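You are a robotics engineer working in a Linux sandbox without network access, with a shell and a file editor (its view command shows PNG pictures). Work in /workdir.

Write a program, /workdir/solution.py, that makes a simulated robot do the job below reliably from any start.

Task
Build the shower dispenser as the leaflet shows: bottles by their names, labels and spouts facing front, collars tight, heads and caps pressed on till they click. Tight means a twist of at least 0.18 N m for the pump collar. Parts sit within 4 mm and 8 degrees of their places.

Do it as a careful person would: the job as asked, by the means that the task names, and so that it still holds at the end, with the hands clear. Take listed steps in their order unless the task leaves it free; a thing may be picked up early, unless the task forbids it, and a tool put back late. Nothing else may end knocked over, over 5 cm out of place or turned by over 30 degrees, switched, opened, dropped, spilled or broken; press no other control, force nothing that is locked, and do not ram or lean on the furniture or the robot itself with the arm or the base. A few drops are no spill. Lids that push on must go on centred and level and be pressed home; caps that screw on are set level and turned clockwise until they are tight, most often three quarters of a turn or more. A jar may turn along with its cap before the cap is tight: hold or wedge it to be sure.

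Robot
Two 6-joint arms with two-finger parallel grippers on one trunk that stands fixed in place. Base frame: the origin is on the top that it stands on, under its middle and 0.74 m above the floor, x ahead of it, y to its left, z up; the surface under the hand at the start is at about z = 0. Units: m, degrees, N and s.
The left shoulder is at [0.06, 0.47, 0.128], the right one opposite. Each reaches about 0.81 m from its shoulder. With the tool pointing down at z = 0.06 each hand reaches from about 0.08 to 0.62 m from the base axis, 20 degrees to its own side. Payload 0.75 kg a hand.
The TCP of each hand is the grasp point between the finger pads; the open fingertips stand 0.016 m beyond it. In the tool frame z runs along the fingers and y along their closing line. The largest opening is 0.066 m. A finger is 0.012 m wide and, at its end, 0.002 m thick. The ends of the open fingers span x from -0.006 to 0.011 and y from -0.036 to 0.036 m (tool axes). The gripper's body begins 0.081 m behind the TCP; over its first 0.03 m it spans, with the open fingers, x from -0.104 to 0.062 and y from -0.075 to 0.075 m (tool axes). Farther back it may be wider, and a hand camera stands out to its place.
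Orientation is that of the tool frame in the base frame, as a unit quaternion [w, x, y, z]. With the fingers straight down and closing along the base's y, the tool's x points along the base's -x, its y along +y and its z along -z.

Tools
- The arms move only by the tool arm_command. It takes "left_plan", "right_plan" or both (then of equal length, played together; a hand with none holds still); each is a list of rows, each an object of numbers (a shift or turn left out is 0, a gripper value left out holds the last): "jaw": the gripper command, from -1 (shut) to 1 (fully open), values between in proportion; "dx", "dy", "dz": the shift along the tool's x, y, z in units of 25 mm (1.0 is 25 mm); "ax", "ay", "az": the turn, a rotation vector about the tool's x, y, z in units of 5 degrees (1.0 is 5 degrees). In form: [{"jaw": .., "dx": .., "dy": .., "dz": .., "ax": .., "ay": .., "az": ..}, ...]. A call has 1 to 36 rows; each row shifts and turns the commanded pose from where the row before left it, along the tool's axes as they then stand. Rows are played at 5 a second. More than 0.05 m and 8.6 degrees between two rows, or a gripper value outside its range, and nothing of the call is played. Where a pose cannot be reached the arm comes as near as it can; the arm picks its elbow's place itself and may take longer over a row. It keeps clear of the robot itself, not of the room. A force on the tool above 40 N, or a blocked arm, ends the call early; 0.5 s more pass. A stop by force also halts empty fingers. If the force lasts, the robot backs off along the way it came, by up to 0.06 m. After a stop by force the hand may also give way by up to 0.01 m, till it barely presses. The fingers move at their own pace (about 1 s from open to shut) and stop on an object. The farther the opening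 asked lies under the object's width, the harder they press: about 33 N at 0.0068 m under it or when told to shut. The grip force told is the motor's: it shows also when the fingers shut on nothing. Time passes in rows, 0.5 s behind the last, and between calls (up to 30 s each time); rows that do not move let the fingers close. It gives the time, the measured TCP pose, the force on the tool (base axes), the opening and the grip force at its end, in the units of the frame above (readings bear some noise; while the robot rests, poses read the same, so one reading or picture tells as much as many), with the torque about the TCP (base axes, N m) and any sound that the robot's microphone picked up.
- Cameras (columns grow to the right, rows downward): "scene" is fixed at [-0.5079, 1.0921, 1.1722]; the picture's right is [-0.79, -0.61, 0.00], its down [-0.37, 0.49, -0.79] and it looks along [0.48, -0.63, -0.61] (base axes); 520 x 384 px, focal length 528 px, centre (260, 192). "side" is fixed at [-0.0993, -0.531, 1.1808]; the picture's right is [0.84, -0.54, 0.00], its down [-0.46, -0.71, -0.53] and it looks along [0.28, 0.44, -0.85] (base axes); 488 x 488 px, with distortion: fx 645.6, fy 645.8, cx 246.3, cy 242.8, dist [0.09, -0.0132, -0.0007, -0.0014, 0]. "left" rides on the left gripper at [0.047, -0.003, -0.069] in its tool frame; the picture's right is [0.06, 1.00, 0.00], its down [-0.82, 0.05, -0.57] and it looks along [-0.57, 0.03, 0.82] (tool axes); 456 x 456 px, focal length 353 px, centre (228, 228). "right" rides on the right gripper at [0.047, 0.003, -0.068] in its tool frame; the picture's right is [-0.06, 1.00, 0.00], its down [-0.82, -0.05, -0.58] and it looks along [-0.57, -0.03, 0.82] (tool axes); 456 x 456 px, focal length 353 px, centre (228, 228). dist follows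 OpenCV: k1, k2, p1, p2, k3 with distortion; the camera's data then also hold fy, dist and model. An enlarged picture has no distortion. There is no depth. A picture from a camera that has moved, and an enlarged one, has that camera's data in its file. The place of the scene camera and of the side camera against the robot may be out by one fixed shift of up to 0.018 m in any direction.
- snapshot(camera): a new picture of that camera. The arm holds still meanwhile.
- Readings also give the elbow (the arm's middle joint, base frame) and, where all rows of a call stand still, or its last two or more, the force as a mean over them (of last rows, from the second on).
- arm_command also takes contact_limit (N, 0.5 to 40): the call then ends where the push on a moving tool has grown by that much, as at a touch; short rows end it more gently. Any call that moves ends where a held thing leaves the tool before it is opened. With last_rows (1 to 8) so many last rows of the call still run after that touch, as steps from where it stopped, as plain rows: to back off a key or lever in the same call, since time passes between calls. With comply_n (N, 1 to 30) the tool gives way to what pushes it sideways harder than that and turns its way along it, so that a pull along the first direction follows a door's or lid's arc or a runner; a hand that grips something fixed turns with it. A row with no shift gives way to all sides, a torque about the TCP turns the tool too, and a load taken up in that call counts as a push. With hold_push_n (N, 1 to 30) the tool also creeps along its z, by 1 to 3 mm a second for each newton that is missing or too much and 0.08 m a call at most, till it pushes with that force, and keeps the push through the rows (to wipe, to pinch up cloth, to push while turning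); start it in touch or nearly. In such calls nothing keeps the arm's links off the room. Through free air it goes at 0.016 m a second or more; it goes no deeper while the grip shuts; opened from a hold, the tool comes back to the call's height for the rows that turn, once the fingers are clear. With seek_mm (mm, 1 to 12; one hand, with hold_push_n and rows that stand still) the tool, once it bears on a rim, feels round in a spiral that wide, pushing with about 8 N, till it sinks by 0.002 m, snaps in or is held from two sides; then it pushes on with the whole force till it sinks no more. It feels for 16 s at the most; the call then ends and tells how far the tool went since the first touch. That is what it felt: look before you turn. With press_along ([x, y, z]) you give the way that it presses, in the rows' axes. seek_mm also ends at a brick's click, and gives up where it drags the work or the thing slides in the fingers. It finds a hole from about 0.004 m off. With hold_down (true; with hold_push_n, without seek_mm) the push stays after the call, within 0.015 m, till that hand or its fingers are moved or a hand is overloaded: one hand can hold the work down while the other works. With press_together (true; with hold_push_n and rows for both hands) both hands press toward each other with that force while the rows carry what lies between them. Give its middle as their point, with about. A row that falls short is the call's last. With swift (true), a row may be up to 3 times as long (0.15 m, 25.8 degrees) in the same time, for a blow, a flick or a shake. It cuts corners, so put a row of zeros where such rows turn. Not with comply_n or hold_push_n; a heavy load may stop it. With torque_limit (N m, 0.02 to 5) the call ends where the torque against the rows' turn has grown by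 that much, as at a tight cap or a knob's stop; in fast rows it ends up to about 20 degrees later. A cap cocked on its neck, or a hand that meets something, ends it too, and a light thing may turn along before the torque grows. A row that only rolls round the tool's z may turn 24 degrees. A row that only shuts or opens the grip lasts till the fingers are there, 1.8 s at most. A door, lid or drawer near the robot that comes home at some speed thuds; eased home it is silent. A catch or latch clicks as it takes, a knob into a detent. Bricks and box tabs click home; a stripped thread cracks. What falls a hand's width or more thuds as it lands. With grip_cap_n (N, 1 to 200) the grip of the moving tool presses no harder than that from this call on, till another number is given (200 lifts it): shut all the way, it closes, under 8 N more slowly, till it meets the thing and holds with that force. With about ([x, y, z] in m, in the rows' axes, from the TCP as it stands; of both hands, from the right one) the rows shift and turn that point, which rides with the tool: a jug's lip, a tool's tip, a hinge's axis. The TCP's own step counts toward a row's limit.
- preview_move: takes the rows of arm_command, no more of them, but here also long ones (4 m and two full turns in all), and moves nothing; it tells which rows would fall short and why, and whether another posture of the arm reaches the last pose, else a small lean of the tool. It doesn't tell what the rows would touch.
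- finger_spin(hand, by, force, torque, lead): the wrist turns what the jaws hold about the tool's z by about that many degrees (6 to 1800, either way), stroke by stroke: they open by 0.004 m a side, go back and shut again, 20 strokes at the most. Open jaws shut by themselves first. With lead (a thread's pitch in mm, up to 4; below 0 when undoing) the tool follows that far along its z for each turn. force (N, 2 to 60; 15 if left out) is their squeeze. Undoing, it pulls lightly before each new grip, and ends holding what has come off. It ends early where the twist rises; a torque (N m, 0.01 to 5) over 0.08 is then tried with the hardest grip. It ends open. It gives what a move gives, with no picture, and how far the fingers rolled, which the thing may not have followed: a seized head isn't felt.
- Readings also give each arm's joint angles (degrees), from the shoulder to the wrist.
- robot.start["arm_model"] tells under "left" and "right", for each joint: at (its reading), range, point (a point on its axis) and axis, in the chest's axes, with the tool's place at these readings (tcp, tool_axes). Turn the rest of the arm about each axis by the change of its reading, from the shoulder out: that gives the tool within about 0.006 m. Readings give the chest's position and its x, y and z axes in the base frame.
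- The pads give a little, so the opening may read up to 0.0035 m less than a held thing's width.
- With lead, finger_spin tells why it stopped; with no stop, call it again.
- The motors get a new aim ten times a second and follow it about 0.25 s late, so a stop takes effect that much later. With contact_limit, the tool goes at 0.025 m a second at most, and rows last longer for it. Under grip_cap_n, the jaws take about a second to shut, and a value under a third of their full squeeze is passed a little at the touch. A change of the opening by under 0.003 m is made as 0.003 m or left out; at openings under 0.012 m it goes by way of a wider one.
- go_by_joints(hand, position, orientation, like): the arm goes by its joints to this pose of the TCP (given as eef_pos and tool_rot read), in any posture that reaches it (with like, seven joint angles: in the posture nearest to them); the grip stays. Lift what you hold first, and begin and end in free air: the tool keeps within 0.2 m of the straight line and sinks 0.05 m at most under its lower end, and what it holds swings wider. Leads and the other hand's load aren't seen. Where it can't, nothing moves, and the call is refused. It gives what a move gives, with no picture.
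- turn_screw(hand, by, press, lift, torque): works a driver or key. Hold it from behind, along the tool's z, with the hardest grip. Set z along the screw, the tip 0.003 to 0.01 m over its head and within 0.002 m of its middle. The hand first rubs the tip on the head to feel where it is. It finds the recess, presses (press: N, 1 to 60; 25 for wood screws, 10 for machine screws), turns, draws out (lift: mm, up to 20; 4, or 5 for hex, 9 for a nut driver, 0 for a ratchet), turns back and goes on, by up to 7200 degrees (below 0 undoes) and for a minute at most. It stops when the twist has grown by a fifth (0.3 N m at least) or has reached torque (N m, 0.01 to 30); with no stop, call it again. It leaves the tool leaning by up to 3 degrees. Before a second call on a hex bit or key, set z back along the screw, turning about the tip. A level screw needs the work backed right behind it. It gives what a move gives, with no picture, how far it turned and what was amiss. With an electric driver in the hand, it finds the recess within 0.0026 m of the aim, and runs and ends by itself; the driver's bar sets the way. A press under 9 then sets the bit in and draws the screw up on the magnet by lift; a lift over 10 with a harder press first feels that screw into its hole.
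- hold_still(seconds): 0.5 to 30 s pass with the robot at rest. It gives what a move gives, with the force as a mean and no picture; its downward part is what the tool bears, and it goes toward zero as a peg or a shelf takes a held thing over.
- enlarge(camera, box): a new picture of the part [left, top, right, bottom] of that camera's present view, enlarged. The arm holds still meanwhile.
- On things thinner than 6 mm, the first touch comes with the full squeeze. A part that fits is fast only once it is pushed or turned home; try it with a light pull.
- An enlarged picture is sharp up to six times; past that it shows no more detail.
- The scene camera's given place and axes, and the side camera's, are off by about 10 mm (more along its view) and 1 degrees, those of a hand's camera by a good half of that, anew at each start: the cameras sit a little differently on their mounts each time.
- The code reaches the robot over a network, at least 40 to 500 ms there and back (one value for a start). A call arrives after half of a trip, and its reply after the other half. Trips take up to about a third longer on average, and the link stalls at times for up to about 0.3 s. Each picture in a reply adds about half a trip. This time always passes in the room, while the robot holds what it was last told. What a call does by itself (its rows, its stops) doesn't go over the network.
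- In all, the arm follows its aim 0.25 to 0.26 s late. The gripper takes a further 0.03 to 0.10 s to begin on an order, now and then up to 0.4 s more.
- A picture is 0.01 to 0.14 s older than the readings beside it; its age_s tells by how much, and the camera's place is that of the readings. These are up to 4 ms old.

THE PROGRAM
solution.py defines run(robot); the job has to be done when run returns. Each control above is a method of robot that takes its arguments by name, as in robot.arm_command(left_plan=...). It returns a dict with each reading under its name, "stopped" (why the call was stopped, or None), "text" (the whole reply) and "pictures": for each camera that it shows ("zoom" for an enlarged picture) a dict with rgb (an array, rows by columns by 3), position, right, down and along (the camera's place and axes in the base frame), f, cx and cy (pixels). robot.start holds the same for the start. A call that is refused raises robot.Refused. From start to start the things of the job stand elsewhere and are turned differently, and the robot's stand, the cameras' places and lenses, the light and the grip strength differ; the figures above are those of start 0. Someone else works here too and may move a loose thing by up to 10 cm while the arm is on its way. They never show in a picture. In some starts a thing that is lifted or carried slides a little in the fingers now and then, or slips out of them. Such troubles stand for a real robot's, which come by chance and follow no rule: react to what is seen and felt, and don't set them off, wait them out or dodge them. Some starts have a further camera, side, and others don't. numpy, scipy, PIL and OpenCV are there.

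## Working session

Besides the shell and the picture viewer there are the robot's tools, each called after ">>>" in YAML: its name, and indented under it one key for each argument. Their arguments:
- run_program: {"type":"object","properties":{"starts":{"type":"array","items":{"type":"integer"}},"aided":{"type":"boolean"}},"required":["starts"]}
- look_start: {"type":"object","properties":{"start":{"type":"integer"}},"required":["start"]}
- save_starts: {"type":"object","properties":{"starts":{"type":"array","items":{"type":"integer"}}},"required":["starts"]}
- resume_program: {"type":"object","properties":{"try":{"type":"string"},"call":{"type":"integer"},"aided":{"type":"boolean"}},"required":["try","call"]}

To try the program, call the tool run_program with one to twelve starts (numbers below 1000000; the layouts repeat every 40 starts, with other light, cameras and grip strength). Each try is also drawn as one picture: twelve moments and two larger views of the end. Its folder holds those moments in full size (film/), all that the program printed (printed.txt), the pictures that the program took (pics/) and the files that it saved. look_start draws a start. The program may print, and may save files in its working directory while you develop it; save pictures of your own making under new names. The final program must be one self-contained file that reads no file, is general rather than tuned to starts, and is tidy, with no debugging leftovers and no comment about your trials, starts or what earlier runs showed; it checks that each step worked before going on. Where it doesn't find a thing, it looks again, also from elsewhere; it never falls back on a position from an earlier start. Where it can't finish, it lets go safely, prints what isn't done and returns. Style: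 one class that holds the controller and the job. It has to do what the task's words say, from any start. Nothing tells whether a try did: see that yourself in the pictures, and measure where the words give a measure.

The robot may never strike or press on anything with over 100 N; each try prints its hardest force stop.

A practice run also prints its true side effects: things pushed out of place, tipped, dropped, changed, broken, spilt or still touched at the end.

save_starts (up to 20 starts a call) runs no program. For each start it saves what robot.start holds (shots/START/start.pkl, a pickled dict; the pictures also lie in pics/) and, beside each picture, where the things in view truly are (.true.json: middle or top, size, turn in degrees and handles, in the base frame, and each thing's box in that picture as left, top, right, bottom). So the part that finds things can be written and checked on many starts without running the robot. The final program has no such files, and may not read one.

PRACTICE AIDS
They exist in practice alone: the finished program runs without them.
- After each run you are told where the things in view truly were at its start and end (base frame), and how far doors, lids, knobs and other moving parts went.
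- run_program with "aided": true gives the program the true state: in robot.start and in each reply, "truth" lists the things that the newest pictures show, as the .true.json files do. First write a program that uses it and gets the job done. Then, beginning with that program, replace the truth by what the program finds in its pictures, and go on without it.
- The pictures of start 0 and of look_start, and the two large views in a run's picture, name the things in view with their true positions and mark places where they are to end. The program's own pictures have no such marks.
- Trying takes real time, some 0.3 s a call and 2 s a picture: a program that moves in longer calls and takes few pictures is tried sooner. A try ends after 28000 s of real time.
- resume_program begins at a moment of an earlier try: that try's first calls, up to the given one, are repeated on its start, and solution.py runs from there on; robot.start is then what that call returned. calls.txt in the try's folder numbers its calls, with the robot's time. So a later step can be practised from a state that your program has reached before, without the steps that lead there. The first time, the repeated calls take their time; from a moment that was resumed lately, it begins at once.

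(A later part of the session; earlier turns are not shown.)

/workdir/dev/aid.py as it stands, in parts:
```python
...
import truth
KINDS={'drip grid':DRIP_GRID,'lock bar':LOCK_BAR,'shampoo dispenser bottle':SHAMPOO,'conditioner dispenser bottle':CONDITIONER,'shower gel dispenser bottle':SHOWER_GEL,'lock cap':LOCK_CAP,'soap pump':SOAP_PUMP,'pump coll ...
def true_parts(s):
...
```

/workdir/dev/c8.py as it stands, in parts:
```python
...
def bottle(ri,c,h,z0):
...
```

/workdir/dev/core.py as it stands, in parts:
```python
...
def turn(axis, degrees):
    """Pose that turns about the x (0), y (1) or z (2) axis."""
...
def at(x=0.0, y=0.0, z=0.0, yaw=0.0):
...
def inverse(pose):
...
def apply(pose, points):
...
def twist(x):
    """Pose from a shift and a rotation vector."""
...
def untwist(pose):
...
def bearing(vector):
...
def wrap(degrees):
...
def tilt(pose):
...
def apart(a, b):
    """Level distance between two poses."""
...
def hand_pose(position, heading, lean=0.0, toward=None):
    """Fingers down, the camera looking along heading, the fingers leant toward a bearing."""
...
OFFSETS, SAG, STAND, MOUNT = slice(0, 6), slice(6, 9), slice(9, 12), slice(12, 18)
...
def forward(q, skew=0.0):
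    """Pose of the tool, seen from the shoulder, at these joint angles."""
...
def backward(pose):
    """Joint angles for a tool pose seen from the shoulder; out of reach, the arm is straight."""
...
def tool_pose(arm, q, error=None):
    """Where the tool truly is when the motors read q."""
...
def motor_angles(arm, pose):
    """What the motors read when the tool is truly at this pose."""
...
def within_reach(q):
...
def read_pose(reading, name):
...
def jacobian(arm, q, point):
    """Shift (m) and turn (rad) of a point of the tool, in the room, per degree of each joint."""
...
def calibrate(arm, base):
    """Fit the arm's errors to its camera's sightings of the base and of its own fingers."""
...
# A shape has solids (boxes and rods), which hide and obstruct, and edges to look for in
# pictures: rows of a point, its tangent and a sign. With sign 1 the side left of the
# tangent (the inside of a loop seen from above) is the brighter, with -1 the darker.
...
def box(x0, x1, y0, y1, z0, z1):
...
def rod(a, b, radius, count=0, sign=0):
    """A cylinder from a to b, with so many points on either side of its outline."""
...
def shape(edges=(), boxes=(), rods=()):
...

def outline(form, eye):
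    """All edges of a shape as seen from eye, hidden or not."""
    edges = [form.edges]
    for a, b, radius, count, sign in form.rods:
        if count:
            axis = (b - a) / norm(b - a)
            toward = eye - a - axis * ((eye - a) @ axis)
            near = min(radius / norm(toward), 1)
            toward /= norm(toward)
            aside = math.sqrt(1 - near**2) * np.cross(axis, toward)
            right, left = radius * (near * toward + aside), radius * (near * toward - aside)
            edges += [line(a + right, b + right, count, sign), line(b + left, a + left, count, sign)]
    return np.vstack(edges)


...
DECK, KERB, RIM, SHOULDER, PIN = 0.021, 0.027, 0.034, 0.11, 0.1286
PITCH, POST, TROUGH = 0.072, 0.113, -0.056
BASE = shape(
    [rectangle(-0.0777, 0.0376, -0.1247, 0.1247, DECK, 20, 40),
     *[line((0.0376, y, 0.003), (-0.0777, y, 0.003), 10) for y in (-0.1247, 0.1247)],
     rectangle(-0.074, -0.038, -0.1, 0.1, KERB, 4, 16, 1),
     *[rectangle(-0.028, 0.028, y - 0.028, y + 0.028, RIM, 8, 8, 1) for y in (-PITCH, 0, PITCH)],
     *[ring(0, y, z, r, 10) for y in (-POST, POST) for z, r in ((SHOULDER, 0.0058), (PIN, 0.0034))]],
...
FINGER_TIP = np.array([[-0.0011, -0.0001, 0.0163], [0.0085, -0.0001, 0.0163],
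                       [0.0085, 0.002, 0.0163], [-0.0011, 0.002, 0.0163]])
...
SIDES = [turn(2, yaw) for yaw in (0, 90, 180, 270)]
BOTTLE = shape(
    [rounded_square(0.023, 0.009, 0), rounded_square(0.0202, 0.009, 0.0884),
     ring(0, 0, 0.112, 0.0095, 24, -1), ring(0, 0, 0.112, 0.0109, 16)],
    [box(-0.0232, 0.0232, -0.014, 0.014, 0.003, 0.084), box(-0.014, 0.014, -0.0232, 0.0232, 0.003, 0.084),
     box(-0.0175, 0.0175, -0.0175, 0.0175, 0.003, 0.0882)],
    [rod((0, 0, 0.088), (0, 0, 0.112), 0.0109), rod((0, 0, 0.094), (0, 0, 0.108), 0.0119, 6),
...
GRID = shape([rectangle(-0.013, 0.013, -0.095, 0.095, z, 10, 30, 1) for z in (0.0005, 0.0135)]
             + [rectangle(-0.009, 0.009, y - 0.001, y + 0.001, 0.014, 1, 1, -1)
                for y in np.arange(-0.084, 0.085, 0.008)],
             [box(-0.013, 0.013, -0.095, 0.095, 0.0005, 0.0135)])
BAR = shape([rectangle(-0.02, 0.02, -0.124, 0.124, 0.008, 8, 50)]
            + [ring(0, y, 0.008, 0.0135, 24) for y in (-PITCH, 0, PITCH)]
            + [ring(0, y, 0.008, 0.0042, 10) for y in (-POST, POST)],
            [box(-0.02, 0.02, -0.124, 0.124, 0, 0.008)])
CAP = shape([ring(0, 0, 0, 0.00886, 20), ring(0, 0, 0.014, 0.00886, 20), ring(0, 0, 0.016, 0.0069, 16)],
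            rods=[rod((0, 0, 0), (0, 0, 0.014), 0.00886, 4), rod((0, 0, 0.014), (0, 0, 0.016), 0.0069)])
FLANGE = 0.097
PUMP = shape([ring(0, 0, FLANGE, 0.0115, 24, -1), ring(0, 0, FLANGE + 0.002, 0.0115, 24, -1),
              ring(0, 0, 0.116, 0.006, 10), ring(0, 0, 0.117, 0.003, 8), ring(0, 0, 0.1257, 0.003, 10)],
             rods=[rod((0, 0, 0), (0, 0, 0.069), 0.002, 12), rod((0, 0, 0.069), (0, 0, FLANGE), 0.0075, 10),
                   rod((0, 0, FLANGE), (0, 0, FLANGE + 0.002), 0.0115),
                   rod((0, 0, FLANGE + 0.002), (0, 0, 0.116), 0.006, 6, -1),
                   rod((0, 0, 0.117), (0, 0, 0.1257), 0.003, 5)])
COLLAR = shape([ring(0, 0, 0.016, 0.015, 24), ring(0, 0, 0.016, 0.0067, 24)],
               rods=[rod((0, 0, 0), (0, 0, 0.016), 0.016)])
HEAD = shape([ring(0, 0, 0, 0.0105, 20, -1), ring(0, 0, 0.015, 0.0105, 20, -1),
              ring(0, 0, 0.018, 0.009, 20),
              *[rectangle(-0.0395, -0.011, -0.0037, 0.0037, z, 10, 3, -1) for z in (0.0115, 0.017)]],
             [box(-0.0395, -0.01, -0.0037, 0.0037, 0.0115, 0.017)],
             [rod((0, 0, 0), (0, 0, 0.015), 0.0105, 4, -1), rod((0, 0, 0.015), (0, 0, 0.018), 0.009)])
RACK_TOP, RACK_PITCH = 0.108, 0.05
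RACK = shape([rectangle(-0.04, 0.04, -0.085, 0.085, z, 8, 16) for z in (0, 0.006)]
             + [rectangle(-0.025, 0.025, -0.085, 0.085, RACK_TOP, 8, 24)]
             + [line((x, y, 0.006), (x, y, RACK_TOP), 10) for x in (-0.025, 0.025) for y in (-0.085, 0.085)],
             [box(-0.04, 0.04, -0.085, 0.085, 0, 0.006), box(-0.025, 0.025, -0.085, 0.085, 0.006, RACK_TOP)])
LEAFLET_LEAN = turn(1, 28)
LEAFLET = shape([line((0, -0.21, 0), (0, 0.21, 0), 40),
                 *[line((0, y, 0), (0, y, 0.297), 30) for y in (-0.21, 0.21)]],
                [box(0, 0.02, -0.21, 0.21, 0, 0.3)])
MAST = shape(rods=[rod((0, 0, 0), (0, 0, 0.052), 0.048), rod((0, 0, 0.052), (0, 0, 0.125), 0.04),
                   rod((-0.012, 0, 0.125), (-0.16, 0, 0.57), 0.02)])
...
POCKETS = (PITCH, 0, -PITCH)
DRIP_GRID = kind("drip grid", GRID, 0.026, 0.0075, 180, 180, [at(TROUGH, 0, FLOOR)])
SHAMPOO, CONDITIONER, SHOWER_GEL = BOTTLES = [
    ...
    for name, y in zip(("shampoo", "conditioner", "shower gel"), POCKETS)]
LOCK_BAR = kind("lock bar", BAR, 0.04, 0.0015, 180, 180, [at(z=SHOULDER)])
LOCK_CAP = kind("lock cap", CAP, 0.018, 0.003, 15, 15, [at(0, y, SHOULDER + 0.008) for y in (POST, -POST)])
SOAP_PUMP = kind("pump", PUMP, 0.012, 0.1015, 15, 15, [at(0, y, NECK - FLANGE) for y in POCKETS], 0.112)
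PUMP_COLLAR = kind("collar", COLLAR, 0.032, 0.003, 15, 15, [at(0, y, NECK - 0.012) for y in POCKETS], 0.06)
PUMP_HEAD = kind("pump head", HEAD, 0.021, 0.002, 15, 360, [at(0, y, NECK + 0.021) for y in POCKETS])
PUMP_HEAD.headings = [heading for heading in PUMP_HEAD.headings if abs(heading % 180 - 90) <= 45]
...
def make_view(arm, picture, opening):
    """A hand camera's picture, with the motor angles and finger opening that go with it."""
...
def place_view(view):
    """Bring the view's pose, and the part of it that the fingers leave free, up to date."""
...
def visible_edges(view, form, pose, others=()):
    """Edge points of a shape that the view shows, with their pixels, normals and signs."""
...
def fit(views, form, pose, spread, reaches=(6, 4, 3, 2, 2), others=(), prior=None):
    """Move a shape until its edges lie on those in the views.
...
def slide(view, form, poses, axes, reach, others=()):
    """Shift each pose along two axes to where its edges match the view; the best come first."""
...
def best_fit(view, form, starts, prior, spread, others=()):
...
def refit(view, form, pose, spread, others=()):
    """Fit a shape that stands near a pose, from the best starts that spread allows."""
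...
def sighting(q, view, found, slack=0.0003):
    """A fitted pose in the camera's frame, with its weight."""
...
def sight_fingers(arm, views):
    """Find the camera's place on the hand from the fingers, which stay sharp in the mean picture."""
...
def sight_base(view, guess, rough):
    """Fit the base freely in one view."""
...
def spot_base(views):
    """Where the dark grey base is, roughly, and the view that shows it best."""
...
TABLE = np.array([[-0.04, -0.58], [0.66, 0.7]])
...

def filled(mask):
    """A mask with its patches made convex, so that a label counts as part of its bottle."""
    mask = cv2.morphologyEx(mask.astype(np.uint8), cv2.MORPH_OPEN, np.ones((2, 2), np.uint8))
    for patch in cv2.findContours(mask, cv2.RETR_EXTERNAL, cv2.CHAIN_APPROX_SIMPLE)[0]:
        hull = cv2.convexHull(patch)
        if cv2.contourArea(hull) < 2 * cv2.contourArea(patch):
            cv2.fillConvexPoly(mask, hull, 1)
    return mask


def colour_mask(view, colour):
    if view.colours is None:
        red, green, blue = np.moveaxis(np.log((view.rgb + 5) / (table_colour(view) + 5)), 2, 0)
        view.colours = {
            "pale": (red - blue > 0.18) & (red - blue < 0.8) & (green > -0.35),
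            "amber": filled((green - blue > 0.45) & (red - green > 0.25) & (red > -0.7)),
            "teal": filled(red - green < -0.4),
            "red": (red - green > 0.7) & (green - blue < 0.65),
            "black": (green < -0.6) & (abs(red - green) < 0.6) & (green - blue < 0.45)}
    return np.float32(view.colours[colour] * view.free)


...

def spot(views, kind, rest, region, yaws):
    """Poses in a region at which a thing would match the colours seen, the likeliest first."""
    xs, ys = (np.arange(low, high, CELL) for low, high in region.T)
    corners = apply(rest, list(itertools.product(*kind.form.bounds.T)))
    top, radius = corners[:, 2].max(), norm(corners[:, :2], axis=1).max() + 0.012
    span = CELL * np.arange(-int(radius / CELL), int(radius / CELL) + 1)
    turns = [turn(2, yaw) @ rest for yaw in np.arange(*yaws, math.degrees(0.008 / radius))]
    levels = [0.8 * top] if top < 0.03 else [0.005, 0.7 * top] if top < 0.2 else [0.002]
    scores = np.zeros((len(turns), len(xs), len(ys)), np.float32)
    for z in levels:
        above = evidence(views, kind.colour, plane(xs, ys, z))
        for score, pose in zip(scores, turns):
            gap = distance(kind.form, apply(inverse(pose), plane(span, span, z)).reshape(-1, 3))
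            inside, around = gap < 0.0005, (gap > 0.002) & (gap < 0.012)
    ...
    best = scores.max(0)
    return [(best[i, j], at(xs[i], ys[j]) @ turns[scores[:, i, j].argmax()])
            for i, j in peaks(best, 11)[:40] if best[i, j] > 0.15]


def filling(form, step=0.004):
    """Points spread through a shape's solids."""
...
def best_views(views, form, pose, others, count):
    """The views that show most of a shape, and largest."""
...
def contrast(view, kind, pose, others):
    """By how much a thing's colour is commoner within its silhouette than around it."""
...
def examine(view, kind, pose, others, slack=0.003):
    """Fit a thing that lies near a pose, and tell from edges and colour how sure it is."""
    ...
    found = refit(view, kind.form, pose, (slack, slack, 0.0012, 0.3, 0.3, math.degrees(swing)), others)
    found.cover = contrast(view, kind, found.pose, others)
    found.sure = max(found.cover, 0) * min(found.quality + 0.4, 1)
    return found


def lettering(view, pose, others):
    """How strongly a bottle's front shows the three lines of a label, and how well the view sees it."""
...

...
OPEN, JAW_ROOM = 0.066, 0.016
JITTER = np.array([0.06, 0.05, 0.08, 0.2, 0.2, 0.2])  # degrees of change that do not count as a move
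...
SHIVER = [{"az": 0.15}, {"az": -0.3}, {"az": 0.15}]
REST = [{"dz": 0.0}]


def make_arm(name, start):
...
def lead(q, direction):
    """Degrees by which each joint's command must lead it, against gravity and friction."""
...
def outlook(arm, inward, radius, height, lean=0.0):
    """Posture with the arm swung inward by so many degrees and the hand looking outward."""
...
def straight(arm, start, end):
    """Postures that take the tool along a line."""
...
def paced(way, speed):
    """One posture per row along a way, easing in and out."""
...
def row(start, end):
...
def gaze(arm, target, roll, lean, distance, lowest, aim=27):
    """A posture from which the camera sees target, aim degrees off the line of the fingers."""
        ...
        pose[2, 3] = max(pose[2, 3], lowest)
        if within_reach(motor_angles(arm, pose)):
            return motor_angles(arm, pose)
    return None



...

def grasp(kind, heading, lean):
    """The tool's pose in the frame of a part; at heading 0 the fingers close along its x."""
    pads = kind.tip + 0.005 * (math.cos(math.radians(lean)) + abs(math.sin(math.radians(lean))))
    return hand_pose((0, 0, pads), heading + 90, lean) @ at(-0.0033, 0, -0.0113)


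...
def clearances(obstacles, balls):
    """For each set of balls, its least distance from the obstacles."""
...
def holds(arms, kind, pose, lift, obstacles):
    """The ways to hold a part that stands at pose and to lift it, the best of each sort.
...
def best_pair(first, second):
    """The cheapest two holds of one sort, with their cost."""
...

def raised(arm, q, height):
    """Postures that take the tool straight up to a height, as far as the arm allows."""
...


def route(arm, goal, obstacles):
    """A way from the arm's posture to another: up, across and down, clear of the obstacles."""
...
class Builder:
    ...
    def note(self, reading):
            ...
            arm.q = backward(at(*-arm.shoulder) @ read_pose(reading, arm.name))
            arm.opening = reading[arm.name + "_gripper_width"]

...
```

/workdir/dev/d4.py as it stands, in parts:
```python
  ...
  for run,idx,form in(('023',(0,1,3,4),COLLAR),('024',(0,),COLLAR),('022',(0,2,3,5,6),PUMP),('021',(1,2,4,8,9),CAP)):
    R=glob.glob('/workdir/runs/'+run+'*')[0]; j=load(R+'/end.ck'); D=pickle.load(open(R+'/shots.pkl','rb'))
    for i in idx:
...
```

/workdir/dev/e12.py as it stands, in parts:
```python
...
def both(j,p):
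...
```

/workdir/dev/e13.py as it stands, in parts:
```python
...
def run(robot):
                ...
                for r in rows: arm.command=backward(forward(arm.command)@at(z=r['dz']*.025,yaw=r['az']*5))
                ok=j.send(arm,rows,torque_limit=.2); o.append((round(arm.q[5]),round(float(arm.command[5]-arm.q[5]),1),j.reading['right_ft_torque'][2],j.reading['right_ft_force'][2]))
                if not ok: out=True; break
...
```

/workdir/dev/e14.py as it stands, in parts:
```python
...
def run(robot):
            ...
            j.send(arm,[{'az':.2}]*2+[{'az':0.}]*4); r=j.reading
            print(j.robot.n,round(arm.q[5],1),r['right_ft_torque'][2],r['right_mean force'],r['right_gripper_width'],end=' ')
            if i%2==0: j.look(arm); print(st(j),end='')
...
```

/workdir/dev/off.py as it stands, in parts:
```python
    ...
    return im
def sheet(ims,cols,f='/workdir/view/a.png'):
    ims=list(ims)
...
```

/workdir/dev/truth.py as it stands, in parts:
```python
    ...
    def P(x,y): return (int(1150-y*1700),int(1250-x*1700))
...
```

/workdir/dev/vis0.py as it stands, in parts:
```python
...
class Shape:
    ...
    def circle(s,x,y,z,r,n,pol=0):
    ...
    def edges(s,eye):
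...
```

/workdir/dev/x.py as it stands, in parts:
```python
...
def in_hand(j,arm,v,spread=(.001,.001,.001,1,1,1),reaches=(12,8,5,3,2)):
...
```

```bash
cd /workdir; cp -r src /tmp/src_old; cat > src/24_kinds.py <<'E'


def kind(name, form, colour, period, seats=(), **handling):
    """A kind of thing, with the turn that leaves it the same and its seats on the base.

    width: how wide it is where it is gripped; tip: how high the fingertips then stand on it;
    headings: the ways it can be gripped. Heights over its seat: lift, to which it is carried;
    entry, at which it may first touch; rest, at which it waits to be pressed or screwed home.
    """
    usual = dict(headings=range(0, 360, min(period, 180)), yaws=(0, period), lift=0.045, rest=0.0,
                 stances=[np.eye(4)], clicks=False)
    return Record(name=name, form=form, colour=colour, period=period, seats=seats, **{**usual, **handling})


FLOOR, NECK = 0.022, 0.134
POCKETS = (PITCH, 0, -PITCH)
DRIP_GRID = kind("drip grid", GRID, "pale", 180, [at(TROUGH, 0, FLOOR)], width=0.026, tip=0.0075, entry=0.006)
SHAMPOO, CONDITIONER, SHOWER_GEL = BOTTLES = [
    kind(name + " bottle", BOTTLE, colour, 360, [at(0, y, FLOOR)], yaws=(0, 90),
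         width=0.046, tip=0.06, lift=0.125, entry=0.013)
    for name, colour, y in zip(("shampoo", "conditioner", "shower gel"), ("amber", "pale", "teal"), POCKETS)]
LOCK_BAR = kind("lock bar", BAR, "pale", 180, [at(z=0.111)], width=0.04, tip=0.0015, entry=0.023)
LOCK_CAP = kind("lock cap", CAP, "red", 15, [at(0, y, 0.119) for y in (POST, -POST)],
                width=0.018, tip=0.003, entry=0.01, rest=0.001, clicks=True)
SOAP_PUMP = kind("pump", PUMP, None, 15, [at(0, y, NECK - FLANGE) for y in POCKETS],
                 width=0.012, tip=0.1015, lift=0.112, entry=FLANGE)
PUMP_COLLAR = kind("pump collar", COLLAR, "pale", 15, [at(0, y, 0.123) for y in POCKETS],
                   width=0.032, tip=0.003, lift=0.06, entry=0.034, rest=0.009)
PUMP_HEAD = kind("pump head", HEAD, "black", 360, [at(0, y, 0.153) for y in POCKETS],
                 headings=[heading for heading in range(0, 360, 15) if abs(heading % 180 - 90) <= 45],
                 width=0.021, tip=0.002, entry=0.01, rest=0.005, clicks=True)
PUMP_RACK = kind("pump rack", RACK, "amber", 180)
RACK_HOLES = [at(0, y, RACK_TOP - FLANGE) for y in (-0.05, 0, 0.05)]
LEAFLET_STAND = kind("leaflet", LEAFLET, "pale", 360, yaws=(-45, 45), stances=[turn(1, 28)])
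STEPS = [DRIP_GRID, *BOTTLES[::-1], LOCK_BAR, LOCK_CAP, SOAP_PUMP, PUMP_COLLAR, PUMP_HEAD]
E
python - <<'E'
def sub(f,*pairs):
    s=open(f).read()
    for a,b in zip(pairs[::2],pairs[1::2]):
        assert a in s,a; s=s.replace(a,b)
    open(f,'w').write(s)
sub('src/22_parts.py','RACK_TOP, RACK_PITCH = 0.108, 0.05','RACK_TOP = 0.108','LEAFLET_LEAN = turn(1, 28)\n','')
open('src/22_parts.py','a').write('''ARM_FOOT = shape(boxes=[box(-0.2, 0, -0.1, 0.1, 0, 0.07)], rods=[rod((0, 0, 0), (0, 0, 0.02), 0.105),
                                                                rod((0, 0, 0), (0, 0, 0.15), 0.075)])
''')
sub('src/20_shapes.py','def outline(form, eye):','''def joined(members):
    """One shape from shapes and the places that they are shifted to."""
    return shape([form.edges + np.r_[shift, np.zeros(4)] for form, shift in members],
                 [solid + shift for form, shift in members for solid in form.boxes],
                 [(a + shift, b + shift, *rest) for form, shift in members for a, b, *rest in form.rods])


def detail(form, centre, radius):
    """The same solids, with only the edges near a point."""
    return shape([form.edges[norm(form.edges[:, :3] - centre, axis=1) < radius]], form.boxes,
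                 [(a, b, girth, count * (norm((a + b) / 2 - centre) < radius), sign)
                  for a, b, girth, count, sign in form.rods])


def outline(form, eye):''')
sub('src/32_search.py','''def filled(mask):
    """A mask with its patches made convex, so that a label counts as part of its bottle."""
''','''def filled(mask, growth=1):
    """A mask without holes; a patch is made convex if it grows less than so many times by that."""
''','''        if cv2.contourArea(hull) < 2 * cv2.contourArea(patch):
            cv2.fillConvexPoly(mask, hull, 1)
''','''        cv2.fillPoly(mask, [hull if cv2.contourArea(hull) < growth * cv2.contourArea(patch) else patch], 1)
''','"pale": (red - blue > 0.18) & (red - blue < 0.8) & (green > -0.35),','"pale": filled((red - blue > 0.18) & (red - blue < 0.8) & (green > -0.35)),',
'(red > -0.7)),','(red > -0.7), 2),','green < -0.4),','green < -0.4, 2),',
'def spot(views, kind, rest, region, yaws):','def spot(views, kind, stance, region):','apply(rest,','apply(stance,','@ rest for yaw in np.arange(*yaws,','@ stance for yaw in np.arange(*kind.yaws,',
'[(best[i, j], at(xs[i], ys[j]) @ turns[scores[:, i, j].argmax()])\n','[at(xs[i], ys[j]) @ turns[scores[:, i, j].argmax()]\n',
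'found.cover = contrast(view, kind, found.pose, others)','found.cover = contrast(view, kind, found.pose, others) if kind.colour else found.quality + 0.25',
'def lettering(','''def room_around(form, pose, others):
    points = apply(pose, filling(form))
    return clearances(others, [np.c_[points, np.zeros(len(points))]])[0]


def find(views, kind, others, count=1, region=TABLE):
    """The poses of up to so many things of a kind, where no other known thing stands."""
    found = []
    for stance in kind.stances:
        places = (pose for pose in spot(views, kind, stance, region)
                  if room_around(kind.form, pose, others) > -0.002)
        for pose in itertools.islice(places, count + 5):
            if sum(match.sure > 0.8 for match in found) < count:
                found.append(max((examine(view, kind, pose, others)
                                  for view in best_views(views, kind.form, pose, others, 2)),
                                 key=lambda match: match.sure))
    poses = []
    for match in sorted(found, key=lambda match: -match.sure):
        if match.sure > 0.55 and room_around(kind.form, match.pose, [(kind.form, p) for p in poses]) > 0:
            poses.append(match.pose)
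    return poses[:count]


def lettering(''')
open('src/32_search.py','a').write('''

def label_marks(views, pose, others):
    """For each side of a bottle, 1 or more if it bears the label, near -1 if blank and 0 if unseen."""
    marks = []
    for side in SIDES:
        strength, worth = np.transpose([lettering(view, pose @ side, others) for view in views])
        weights = worth.clip(0, 6) ** 2 * (worth > 1.2)
        marks.append(np.average(strength, weights=weights) / 0.016 - 1 if weights.any() else 0)
    return np.array(marks)
''')
sub('src/35_motion.py','REST = [{"dz": 0.0}]\n','REST = [{"dz": 0.0}]\nSTIFFNESS = np.array([0.72, 4.0, 8.0, 1.0, 1.7, 0.3])  # N m per degree, for each joint\n',
'''        if within_reach(motor_angles(arm, pose)):
            return motor_angles(arm, pose)
    return None

''','''        if within_reach(motor_angles(arm, pose)):
            return motor_angles(arm, pose)
    return None
''')
sub('src/37_planning.py','def raised(arm','''def free_spots(arms, kind, obstacles):
    """Poses in which a part could be put down on the table between the arms, the handiest first."""
    yaws = range(0, min(kind.period, 360), 45)
    spots = [at(x, y, 0, yaw) for x in np.arange(0.1, 0.45, 0.04) for y in np.arange(-0.32, 0.33, 0.04)
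             for yaw in yaws]
    body = filling(kind.form, 0.008)
    gaps = clearances(obstacles, [np.c_[apply(spot, body), np.zeros(len(body))] for spot in spots])
    ranks = [max(norm(spot[:2, 3] - arm.shoulder[:2]) for arm in arms) - 2 * min(gap, 0.06)
             for spot, gap in zip(spots, gaps)]
    return [spots[i] for i in np.argsort(ranks) if gaps[i] > 0.025]


def raised(arm''')
E
cat > src/40_job.py <<'E'


# --------------------------------------------------------------------- job

THREAD_PITCH, TIGHT = 0.003, 0.26  # m per turn; N m over the twist of free running
NUDGES = [(0, 0), (0, 0), (0.0015, 0), (-0.0015, 0), (0, 0.0015), (0, -0.0015)]


class Builder:
    """Drives the arms and builds the dispenser. A step that fails raises RuntimeError."""

    def __init__(self, robot):
        self.robot = robot
        self.reading = robot.start
        self.arms = [make_arm(name, robot.start) for name in ("left", "right")]
        self.fixtures = [(MAST, np.eye(4))] + [(ARM_FOOT, at(*arm.shoulder[:2])) for arm in self.arms]
        self.base = np.eye(4)
        self.views, self.parts, self.sounds = [], [], []

    # -- moving

    def send(self, arm, rows, may_stop=False, **options):
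        """Play rows; tells whether they ran to their end."""
        for first in range(0, len(rows), 36):
            plan = {arm.name + "_plan": rows[first:first + 36]}
            self.note(self.robot.arm_command(**plan, **options))
            stopped = self.reading["stopped"]
            if stopped:
                arm.command = arm.q
            if arm.held and (arm.opening < arm.held.kind.width - 0.005 or "left the tool" in (stopped or "")):
                part, arm.held = arm.held, None
                part.pose, part.lost = self.tool(arm) @ part.in_hand, True
                raise RuntimeError(f"the {part.kind.name} slipped out of the fingers")
            if stopped and not may_stop:
                raise RuntimeError(stopped)
            if stopped:
                return False
        return True

    def note(self, reading):
        self.reading = reading
        if reading.get("heard"):
            self.sounds.append(str(reading["heard"]))
        for arm in self.arms:
            arm.q = backward(at(*-arm.shoulder) @ read_pose(reading, arm.name))
            arm.opening = reading[arm.name + "_gripper_width"]

    def heard(self, since, *words):
        return any(word in sound for sound in self.sounds[since:] for word in words)

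    def tool(self, arm):
        return tool_pose(arm, arm.q)

    def follow(self, arm, way, speed=0.17, ending=REST, learn=0.7, **options):
        """Move through postures; what is missed at the end corrects the commands that follow."""
        rows, last = [], arm.q
        for q in paced([arm.q, *way], speed):
            moved = abs(q - last) > JITTER
            arm.direction = np.where(moved, np.sign(q - last), arm.direction)
            last = np.where(moved, q, last)
            command = q + arm.bias + lead(q, arm.direction)
            rows.append(row(arm.command, command))
            arm.command = command
        done = self.send(arm, rows + ending, **options)
        if done:
            arm.bias = (arm.bias + learn * (way[-1] - arm.q).clip(-1.5, 1.5)).clip(-4, 4)
        return done

    def glide(self, arm, pose, speed=0.06, **options):
        return self.follow(arm, straight(arm, self.tool(arm), pose), speed, SHIVER + REST, **options)

    def settle(self, arm, pose, tolerance=0.0006):
        for _ in range(4):
            self.glide(arm, pose)
            if norm((self.tool(arm) - pose)[:3, 3] * [1, 1, 0.4]) < tolerance:
                break

    def travel(self, arm, q):
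        self.park(self.arms[arm is self.arms[0]])
        arm.parked = False
        self.follow(arm, route(arm, q, self.obstacles()))

    def park(self, arm):
        if not arm.parked:
            self.follow(arm, route(arm, outlook(arm, 15, 0.2, 0.28), self.obstacles()))
            arm.parked = True

    def set_jaw(self, arm, opening, force=200):
        self.send(arm, [{"jaw": float(np.clip(2 * opening / OPEN - 1, -1, 1))}], grip_cap_n=force)

    def nearer_arm(self, pose):
        return min(self.arms, key=lambda arm: norm(pose[:2, 3] - arm.shoulder[:2]))

    # -- looking

    def obstacles(self, *without):
        hidden_parts = [arm.held for arm in self.arms] + list(without)
        return self.fixtures + [(BASE, self.base)] + [
            (part.kind.form, part.pose) for part in self.parts
            if not part.lost and not any(part is other for other in hidden_parts)]

    def seated(self):
        return [part for part in self.parts if part.seat is not None]

    def assembly(self):
        return joined([(BASE, np.zeros(3))] + [(part.kind.form, part.seat[:3, 3]) for part in self.seated()])

    def look(self, arm):
        picture = self.robot.snapshot(camera=arm.name)["pictures"][arm.name]
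        return make_view(arm, picture, arm.opening)

    def look_from(self, arm, postures):
        """Views from postures that lie high over everything."""
        views = []
        for q in postures:
            if q is not None:
                if views or not self.parts:
                    self.follow(arm, [q])
                else:
                    self.travel(arm, q)
                views.append(self.look(arm))
        return views

    def survey(self, arm):
        """Look over the arm's side of the table, and learn the arm's errors from the base."""
        arm.parked = False
        views = self.look_from(arm, [outlook(arm, inward, 0.17, 0.3, -8) for inward in (-12, 25, 62, 100)]
                               + [outlook(arm, inward, 0.33, 0.3) for inward in (85, 65)])
        arm.sightings = [sight_fingers(arm, views)]
        calibrate(arm, self.base)
        guess, view = spot_base([place_view(view) for view in views[-2:]])
        if arm is self.arms[0]:
            self.base = guess
        target = guess[:3, 3] + [-0.02, 0, 0.02]
        close = self.look_from(arm, [
            gaze(arm, target, arm.side * roll, lean, distance, 0.2)
            for roll, lean, distance in ((150, 20, 0.33), (80, 10, 0.33), (0, 0, 0.31),
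                                         (0, 25, 0.4), (-80, 10, 0.33), (-155, 35, 0.36))])
        for rough, batch in ((True, [view] + close), (False, views + close)):
            fits = [sight_base(view, spot_base([view])[0] if rough else self.base, rough) for view in batch]
            arm.sightings[1:] = [sighting(view.q, view, found) for view, found in zip(batch, fits)
                                 if found.quality > 0.55 and found.count > 130]
            calibrate(arm, self.base)
            if arm is self.arms[0]:
                self.base = at(*-arm.error[STAND][:2]) @ self.base
            calibrate(arm, self.base)
            for view in views + close:
                place_view(view)
        self.views += views + close
        self.views += self.look_from(arm, [outlook(arm, inward, 0.31, 0.3) for inward in (42, 20, -2)])
        self.park(arm)

    def prepare(self):
        self.park(self.arms[1])
        for arm in self.arms:
            self.survey(arm)
        shift = np.mean([arm.error[STAND] for arm in self.arms], 0) * [1, 1, 0]
        self.base = at(*-shift) @ self.base
        for arm in self.arms:
            calibrate(arm, self.base)
        for view in self.views:
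            place_view(view)

    def scan(self):
        """Fresh views of the whole table, from other places than the survey's."""
        return [view for arm in self.arms for view in self.look_from(
            arm, [outlook(arm, inward, 0.2, 0.3) for inward in (-20, 10, 45, 80, 105)]
            + [outlook(arm, inward, 0.42, 0.28, 10) for inward in (75, 55, 35, 15)])]

    def look_around(self, arm, pose, rolls=(-70, 0, 70)):
        target = pose[:3, 3] * [1, 1, 0]
        return self.look_from(arm, [gaze(arm, target, roll, 0, 0.38, 0.22, 22) for roll in rolls])

    def take_stock(self):
        """Find everything on the table, the large things first."""
        for kind in (LEAFLET_STAND, PUMP_RACK, SHOWER_GEL, SHAMPOO, CONDITIONER, LOCK_BAR, DRIP_GRID,
                     PUMP_COLLAR, PUMP_HEAD, LOCK_CAP):
            count = len(kind.seats) or 1
            poses = find(self.views, kind, self.obstacles(), count)
            if len(poses) < count:
                self.views = self.scan()
                poses += find(self.views, kind, self.obstacles() + [(kind.form, pose) for pose in poses],
                              count - len(poses))
            for pose in poses + [None] * (count - len(poses)):
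                self.parts.append(Record(kind=kind, pose=pose, seat=None, lost=pose is None, rack=None))
            if kind is PUMP_RACK:
                rack = self.parts[-1]
                self.parts += [Record(kind=SOAP_PUMP, pose=None if rack.lost else rack.pose @ hole, seat=None,
                                      lost=rack.lost, rack=rack, hole=hole) for hole in RACK_HOLES]
        for part in self.parts:
            if part.kind.form is BOTTLE and not part.lost:
                self.read_label(part, self.views)

    def read_label(self, part, views):
        """Turn a bottle's pose so that its front is the side with the label."""
        arm, views, tried = self.nearer_arm(part.pose), list(views), []
        target = apply(part.pose, (0, 0, 0.045))
        rolls = [wrap(bearing((part.pose @ side)[:, 0]) - bearing(target - arm.shoulder)) for side in SIDES]
        while True:
            marks = label_marks(views, part.pose, self.obstacles(part))
            if marks.max() > 0.5 or (marks.max() >= 0 and (marks < -0.25).sum() == 3):
                break
            untried = [(aside, side) for aside in (0, 35, -35) for side in np.argsort(np.abs(rolls))
                       if (aside, side) not in tried and (marks[side] >= -0.25 or marks.max() < 0)]
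            if not untried:
                break
            aside, side = untried[0]
            tried.append(untried[0])
            roll = np.clip(wrap(rolls[side] + aside), -160, 160)
            views += self.look_from(arm, [gaze(arm, target, roll, 0, 0.24, 0.18, 30)])
        part.pose = part.pose @ SIDES[marks.argmax()]

    def search(self, part):
        """Find a thing that is not where it was: first near there, then anywhere."""
        thing = part.rack or part
        pumps = [other for other in self.parts if other.rack is thing]
        others, poses = self.obstacles(thing, *pumps), []
        if thing.pose is not None:
            views = self.look_around(self.nearer_arm(thing.pose), thing.pose)
            region = np.clip(thing.pose[:2, 3] + [[-0.28], [0.28]], *TABLE)
            poses = views and find(views, thing.kind, others, 1, region)
        if not poses:
            views = self.scan()
            poses = find(views, thing.kind, others)
        if not poses:
            raise RuntimeError(f"the {thing.kind.name} is not to be seen")
        if pumps and thing.pose is not None and poses[0][:3, 0] @ thing.pose[:3, 0] < 0:
            poses[0] = poses[0] @ turn(2, 180)
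        thing.pose, thing.lost = poses[0], False
        for pump in pumps:
            pump.pose, pump.lost = thing.pose @ pump.hole, False
        if thing.kind.form is BOTTLE:
            self.read_label(thing, views)

    def move_base(self, pose):
        self.base = at(*pose[:2, 3], 0, bearing(pose[:, 0]))
        for part in self.seated():
            part.pose = self.base @ part.seat

    def beside_base(self, arm):
        """All that may hide the dispenser from an arm's camera."""
        others = [item for item in self.obstacles(*self.seated()) if item[0] is not BASE]
        return others + ([(arm.held.kind.form, self.tool(arm) @ arm.held.in_hand)] if arm.held else [])

    def track_base(self, arm, view):
        """The base's pose as this view has it."""
        form, others = self.assembly(), self.beside_base(arm)
        found = fit([view], form, self.base, (0.0015, 0.0015, 0.001, 0.2, 0.2, 0.4), others=others)
        if found.quality < 0.6:
            wider = refit(view, form, self.base, (0.007, 0.007, 0.001, 0.2, 0.2, 3), others)
            found = wider if wider.quality > found.quality + 0.1 else found
        if found.quality < 0.4:
            raise RuntimeError("the base is not where it was")
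        if apart(found.pose @ at(0, POST), self.base @ at(0, POST)) + apart(
                found.pose @ at(0, -POST), self.base @ at(0, -POST)) > 0.004:
            self.move_base(found.pose)
        return found.pose

    def check_grip(self, arm, view):
        """See how the held part sits in the fingers; it may have slid or swung."""
        part, tool = arm.held, self.tool(arm)
        form, spread = part.kind.form, (0.001, 0.001, 0.001, 1, 1, 1)
        swung = [tool @ at(*PADS) @ turn(1, angle) @ at(*-PADS) @ part.in_hand for angle in range(-24, 25, 4)]
        still, *slid = [best_fit(view, form, [], start, spread) for start in
                        [tool @ part.in_hand] + slide(view, form, swung, tool[:3, [0, 2]].T, 0.012)[:4]]
        still.quality += 0.1
        part.in_hand = inverse(tool) @ max([still, *slid], key=lambda found: found.quality).pose

    # -- handling

    def plan(self, part, goal):
        """Holds to take a part and to set it down, and where: at goal, or on the way to it."""
        kind, others = part.kind, self.obstacles(part)
        here = holds(self.arms, kind, part.pose, kind.entry + 0.03, others)
        there = holds(self.arms, kind, goal, kind.lift, others)
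        cost, first, second = best_pair(here, there)
        options, detour = [(cost, first, second, goal)], 2 if kind.clicks else 5
        if cost > detour + 0.5:
            stations = free_spots(self.arms, kind, others)[:40]
            if kind is SOAP_PUMP:
                stations = [self.base @ seat for seat in kind.seats
                            if not any(seat is other.seat for other in self.parts)]
            for station in stations:
                between = holds(self.arms, kind, station, kind.entry + 0.03, others)
                cost, first, second = best_pair(here, between)
                options.append((cost + detour + best_pair(between, there)[0], first, second, station))
                if options[-1][0] < detour + 1:
                    break
        cost, first, second, place = min(options, key=lambda option: option[0])
        if cost == np.inf:
            raise RuntimeError(f"no arm can bring the {kind.name} to its place")
        return first, turn(2, second.heading - first.heading), place

    def take(self, part, hold):
        """Grip a part and lift it. Tells whether it was still where the hold was planned for."""
        arm, kind, planned = hold.arm, part.kind, part.pose
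        grip = grasp(kind, hold.heading, hold.lean)
        clear = kind.form.bounds[1, 2] - kind.tip
        self.set_jaw(arm, OPEN)
        self.travel(arm, motor_angles(arm, part.pose @ grip @ at(z=-max(0.05, clear + 0.015))))
        for back in (min(clear, 0.03) + 0.006, 0.006):
            found = examine(self.look(arm), kind, part.pose, self.obstacles(part), 0.004)
            part.lost = found.sure < 0.45
            part.pose = part.pose if part.lost else found.pose
            if part.lost or apart(part.pose, planned) > 0.008:
                return False
            if back < 0.01:
                self.set_jaw(arm, kind.width + JAW_ROOM)
            self.glide(arm, part.pose @ grip @ at(z=-back))
        if norm((self.tool(arm) - part.pose @ grip)[:3, 3]) > 0.012:
            raise RuntimeError(f"the fingers met something over the {kind.name}")
        self.settle(arm, part.pose @ grip, 0.0008)
        self.set_jaw(arm, kind.width - 0.008)
        if not -0.004 < arm.opening - kind.width < 0.002:
            self.set_jaw(arm, kind.width + JAW_ROOM)
            raise RuntimeError(f"the fingers did not close on the {kind.name}")
        missed = untwist(inverse(self.tool(arm)) @ part.pose @ grip) * [1, 0, 1, 0, 1, 0]
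        part.in_hand, part.seat, part.rack, arm.held = twist(missed) @ inverse(grip), None, None, part
        self.check_grip(arm, self.look(arm))
        for height in (0.008, kind.entry + 0.018):
            self.glide(arm, at(z=height) @ part.pose @ grip)
        return True

    def lower(self, arm, goal, top, bottom):
        """Lower the tool toward a pose in small steps; tells how high over it the tool came to rest."""
        aim = height = top
        while aim > bottom - 0.004:
            aim -= 0.003 if aim - bottom < 0.035 else 0.006
            self.glide(arm, at(z=aim) @ goal, learn=0)
            before, height = height, self.tool(arm)[2, 3] - goal[2, 3]
            if height - aim > 0.0045 and before - height < 0.0012:
                break
        return height

    def let_go(self, arm, width):
        arm.held = None
        self.follow(arm, [arm.q], learn=0)
        self.set_jaw(arm, width + 0.01)
        self.glide(arm, self.tool(arm) @ at(z=-0.055))
        self.set_jaw(arm, OPEN)

    def put_down(self, arm, pose):
        """Stand the held part on the table."""
        part = arm.held
        self.travel(arm, motor_angles(arm, at(z=0.035) @ pose @ inverse(part.in_hand)))
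        self.check_grip(arm, self.look(arm))
        self.settle(arm, at(z=0.008) @ pose @ inverse(part.in_hand), 0.0015)
        self.lower(arm, pose @ inverse(part.in_hand), 0.008, 0)
        part.pose = pose
        self.let_go(arm, part.kind.width)

    def aim(self, arm, seat, base):
        """The tool's pose that has the held part in its seat, from a fresh look at both."""
        part, view = arm.held, self.look(arm)
        self.check_grip(arm, view)
        if seat[2, 3] + part.kind.entry > PIN and part.kind is not LOCK_BAR:
            mouth = detail(self.assembly(), seat[:3, 3] + [0, 0, part.kind.entry], 0.032)
            found = refit(view, mouth, base, (0.001, 0.001, 0.0003, 0, 0, 0), self.beside_base(arm))
            if found.quality > 0.5 and found.count > 15:
                base[:] = found.pose
        return base @ seat @ inverse(part.in_hand)

    def insert(self, arm, seat):
        """Bring the held part down into a seat, as far as it goes without force."""
        part, kind = arm.held, arm.held.kind
        aside = at(-0.045 * (kind is LOCK_BAR), 0, kind.lift)
        self.travel(arm, motor_angles(arm, self.base @ aside @ seat @ inverse(part.in_hand)))
        view = self.look(arm)
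        self.check_grip(arm, view)
        base = self.track_base(arm, view).copy()
        goal = base @ seat @ inverse(part.in_hand)
        self.glide(arm, at(z=kind.lift) @ goal)
        for nudge in NUDGES:
            self.glide(arm, at(z=kind.entry + 0.014) @ goal)
            goal = at(*nudge) @ self.aim(arm, seat, base)
            self.glide(arm, at(z=kind.entry + 0.009) @ goal)
            self.settle(arm, at(z=kind.entry + 0.005) @ goal)
            if self.lower(arm, goal, kind.entry + 0.005, kind.rest) < kind.rest + 0.003:
                return goal
        raise RuntimeError(f"the {kind.name} does not go into its seat")

    def press(self, arm, goal, since):
        """Push straight down, harder and harder, until the held part clicks."""
        target = at(z=arm.held.kind.rest) @ goal
        drift = np.zeros(2)
        for force in range(6, 37, 3):
            if self.heard(since, "snap", "click"):
                break
            q = motor_angles(arm, at(*-drift) @ target)
            q = q - np.degrees(jacobian(arm, q, PADS)[2]) * force / STIFFNESS
            if not self.follow(arm, [q], 0.03, learn=0, may_stop=True):
                break
            drift = (drift + 0.7 * (self.tool(arm) - target)[:2, 3]).clip(-0.006, 0.006)
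        if not self.heard(since, "snap", "click"):
            raise RuntimeError(f"the {arm.held.kind.name} did not click")

    def spin(self, arm, degrees, step, **options):
        """Turn the wrist clockwise, following the thread; tells the twist at the end."""
        count = max(1, round(degrees / step))
        for _ in range(count):
            arm.command = backward(forward(arm.command) @ at(z=THREAD_PITCH * step / 360, yaw=step))
        rows = [{"az": step / 5, "dz": THREAD_PITCH * step / 360 / 0.025}] * count
        self.send(arm, rows, may_stop=True, **options)
        return -self.tool(arm)[:3, 2] @ self.reading[arm.name + "_ft_torque"]

    def stroke(self, arm):
        """Turn the gripped collar as far as the wrist goes; tells whether it became tight."""
        running = [min(self.spin(arm, 2, 1), 0.1)]
        while arm.q[5] < 130 and arm.opening > PUMP_COLLAR.width - 0.004:
            twist_now = self.spin(arm, min(135 - arm.q[5], 72), 4, torque_limit=0.11)
            if self.reading["stopped"] or twist_now > np.median(running) + 0.08:
                self.set_jaw(arm, 0)
                for _ in range(12):
                    if self.spin(arm, 2, 1) > np.median(running) + TIGHT:
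                        return True
                return False
            running.append(twist_now)
        return False

    def tighten(self, part):
        """Screw a collar down, stroke by stroke, with the hand upright on its axis."""
        arm = self.nearer_arm(part.pose)
        centre = apply(part.pose, (0, 0, PUMP_COLLAR.rest))

        def posture(height):
            pose = hand_pose(centre + [0, 0, FINGER_TIP[0, 2] + height], bearing(centre - arm.shoulder))
            return np.r_[motor_angles(arm, pose)[:5], -155]

        self.travel(arm, posture(0.04))
        for _ in range(10):
            self.set_jaw(arm, 0.041)
            self.follow(arm, [posture(0.014)], ending=SHIVER + REST)
            found = refit(self.look(arm), COLLAR, at(*centre), (0.0015, 0.0015, 0.0015, 1, 1, 0),
                          self.obstacles(part))
            if found.quality < 0.4:
                raise RuntimeError("the collar is not on its neck")
            centre = apply(found.pose, (0, 0, 0.016)) - [0, 0, 0.016]
            self.settle(arm, tool_pose(arm, posture(0.002)), 0.0008)
            self.set_jaw(arm, 0, 14)
            tight = self.stroke(arm)
            self.follow(arm, [arm.q], learn=0)
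            self.set_jaw(arm, 0.041)
            self.glide(arm, self.tool(arm) @ at(z=-0.012))
            if tight:
                return self.let_go(arm, PUMP_COLLAR.width)
            centre[2] -= THREAD_PITCH * (arm.q[5] + 155) / 360
        raise RuntimeError("the collar does not get tight")

    def check_seat(self, arm, part):
        found = refit(self.look(arm), part.kind.form, part.pose,
                      (0.002, 0.002, 0.002, 2, 2, 3 * (part.kind.period > 90)), self.obstacles(part))
        middle = (0, 0, part.kind.tip)
        off = norm(apply(found.pose, middle) - apply(part.pose, middle))
        if found.quality < 0.3 or off > 0.005 or norm(untwist(inverse(part.pose) @ found.pose)[3:]) > 0.14:
            raise RuntimeError(f"the {part.kind.name} does not sit in its place")

    def bring(self, part, seat):
        """Take a part to its seat, by way of other places if need be, and make it fast."""
        for _ in range(8):
            if part.lost:
                self.search(part)
            goal = self.base @ seat
            hold, turned, place = self.plan(part, goal)
            arm, since = hold.arm, len(self.sounds)
            if not self.take(part, hold):
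                continue
            if place is not goal and part.kind is not SOAP_PUMP:
                self.put_down(arm, place @ turned)
                continue
            socket = inverse(self.base) @ place
            home = self.insert(arm, socket @ turned)
            if part.kind.clicks:
                self.press(arm, home, since)
            part.pose = self.base @ socket
            self.let_go(arm, part.kind.width)
            if place is goal:
                if part.kind is PUMP_COLLAR:
                    self.tighten(part)
                    arm = self.nearer_arm(part.pose)
                self.check_seat(arm, part)
                part.seat = seat
                return
        raise RuntimeError(f"the {part.kind.name} could not be taken")

    def free_hands(self):
        for arm in self.arms:
            if arm.held:
                raise NotImplementedError

    def install(self, kind, seat):
        loose = [part for part in self.parts if part.kind is kind and part.seat is None]
        part = min(loose, key=lambda part: 9 if part.lost else apart(part.pose, self.base @ seat))
        for tries_left in reversed(range(4)):
            try:
                return self.bring(part, seat)
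            except RuntimeError as trouble:
                print(trouble)
                if not tries_left or not part.lost:
                    raise

    def build(self):
        if not self.parts:
            self.prepare()
            self.take_stock()
        for kind in STEPS:
            for seat in kind.seats:
                if not any(part.seat is seat for part in self.parts):
                    self.install(kind, seat)
        for arm in self.arms:
            self.park(arm)


def run(robot):
    try:
        Builder(robot).build()
    except RuntimeError as trouble:
        print("Not done:", trouble)
E
python - <<'E'
s=open('/workdir/src/37_planning.py').read()
s=s.replace("@ at(-0.0033, 0, -0.0113)","@ at(*-PADS)").replace("\n\ndef grasp","PADS = np.array([0.0033, 0, 0.0113])  # where the fingers hold a part, in the tool's frame\n\n\ndef grasp",1)
open('/workdir/src/37_planning.py','w').write(s)
E
cat > dev/rig.py <<'E'
"""development harness: call counting, checkpoints, logging (log.txt), marked shots"""
import pickle, sys, os, glob, time, traceback
import build; build.build()
from core import *
import core
np.set_printoptions(precision=4,suppress=True,linewidth=220)
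KIND={k.name:k for k in STEPS+[PUMP_RACK,LEAFLET_STAND]}
TRUE={'drip grid':DRIP_GRID,'lock bar':LOCK_BAR,'shampoo dispenser bottle':SHAMPOO,'conditioner dispenser bottle':CONDITIONER,'shower gel dispenser bottle':SHOWER_GEL,'lock cap':LOCK_CAP,'soap pump':SOAP_PUMP,'pump collar':PUMP_COLLAR,'pump head':PUMP_HEAD}
LOG=[]; OUT=[sys.stdout]; JOB=[None]
def say(*a): print('#%d'%(JOB[0].robot.n if JOB[0] else 0),*a,file=OUT[0],flush=True)
def err(a,b): return np.r_[(a[:3,3]-b[:3,3])*1e3,untwist(a@inverse(b))[3:]*57.3].round(1)
def pos(P): return '(%.3f %.3f %.3f y%.0f t%.0f)'%(*P[:3,3],bearing(P[:,0]),tilt(P))
def mark(v,form,pose):
    if hasattr(v,'slim'): v.slim.setdefault('marks',[]).append((form,inverse(v.pose)@pose))
def spy(name,iv,iform,ipose):
    f=getattr(core,name)
    def g(*a,**k):
        r=f(*a,**k); who=sys._getframe(1).f_code.co_name
        if JOB[0] and hasattr(Builder,who):
            v=a[iv][0] if isinstance(a[iv],list) else a[iv]; form=getattr(a[iform],'form',a[iform]); mark(v,form,r.pose)
            say('  ',who,name,err(r.pose,a[ipose]),'q%.2f n%d'%(r.quality,r.count),'c%.2f'%r.cover if hasattr(r,'cover') else '')
        return r
    setattr(core,name,g)
spy('fit',0,1,2); spy('refit',0,1,2); spy('examine',0,1,2)
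class Proxy:
    def __init__(s,robot,n=0): s.r=robot; s.n=n; s.start=robot.start; s.Refused=robot.Refused; s.truth=robot.start.get('truth')
    def __getattr__(s,k):
        f=getattr(s.r,k)
        def g(**kw):
            r=f(**kw); s.n+=1
            if r.get('truth'): s.truth=r['truth']
            if r.get('pictures'): s.pic=list(r['pictures'].values())[0]
            if r.get('heard'): say('  HEARD',r['heard'],k)
            if r.get('stopped'): say('  STOP',r['stopped'][:110])
            return r
        return g
def slim(v):
    if not hasattr(v,'slim'): v.slim=dict(arm=v.arm.name,pic={**v.pic,'rgb':cv2.imencode('.jpg',np.ascontiguousarray(v.pic['rgb'][...,::-1]),[1,97,cv2.IMWRITE_JPEG_SAMPLING_FACTOR,cv2.IMWRITE_JPEG_SAMPLING_FACTOR_444])[1]},opening=v.opening,truth=v.truth,n=v.n)
    return v.slim
def fat(job,d):
    pic=dict(d['pic'])
    if pic['rgb'].ndim<3: pic['rgb']=cv2.imdecode(pic['rgb'],1)[...,::-1]
    v=make_view([a for a in job.arms if a.name==d['arm']][0],pic,d['opening']); v.pic=pic; v.truth=d['truth']; v.n=d['n']; v.slim=d; return v
class Rig(Builder):
    def __init__(s,robot):
        super().__init__(Proxy(robot)); s.shots=[]; JOB[0]=s
    def note(s,r):
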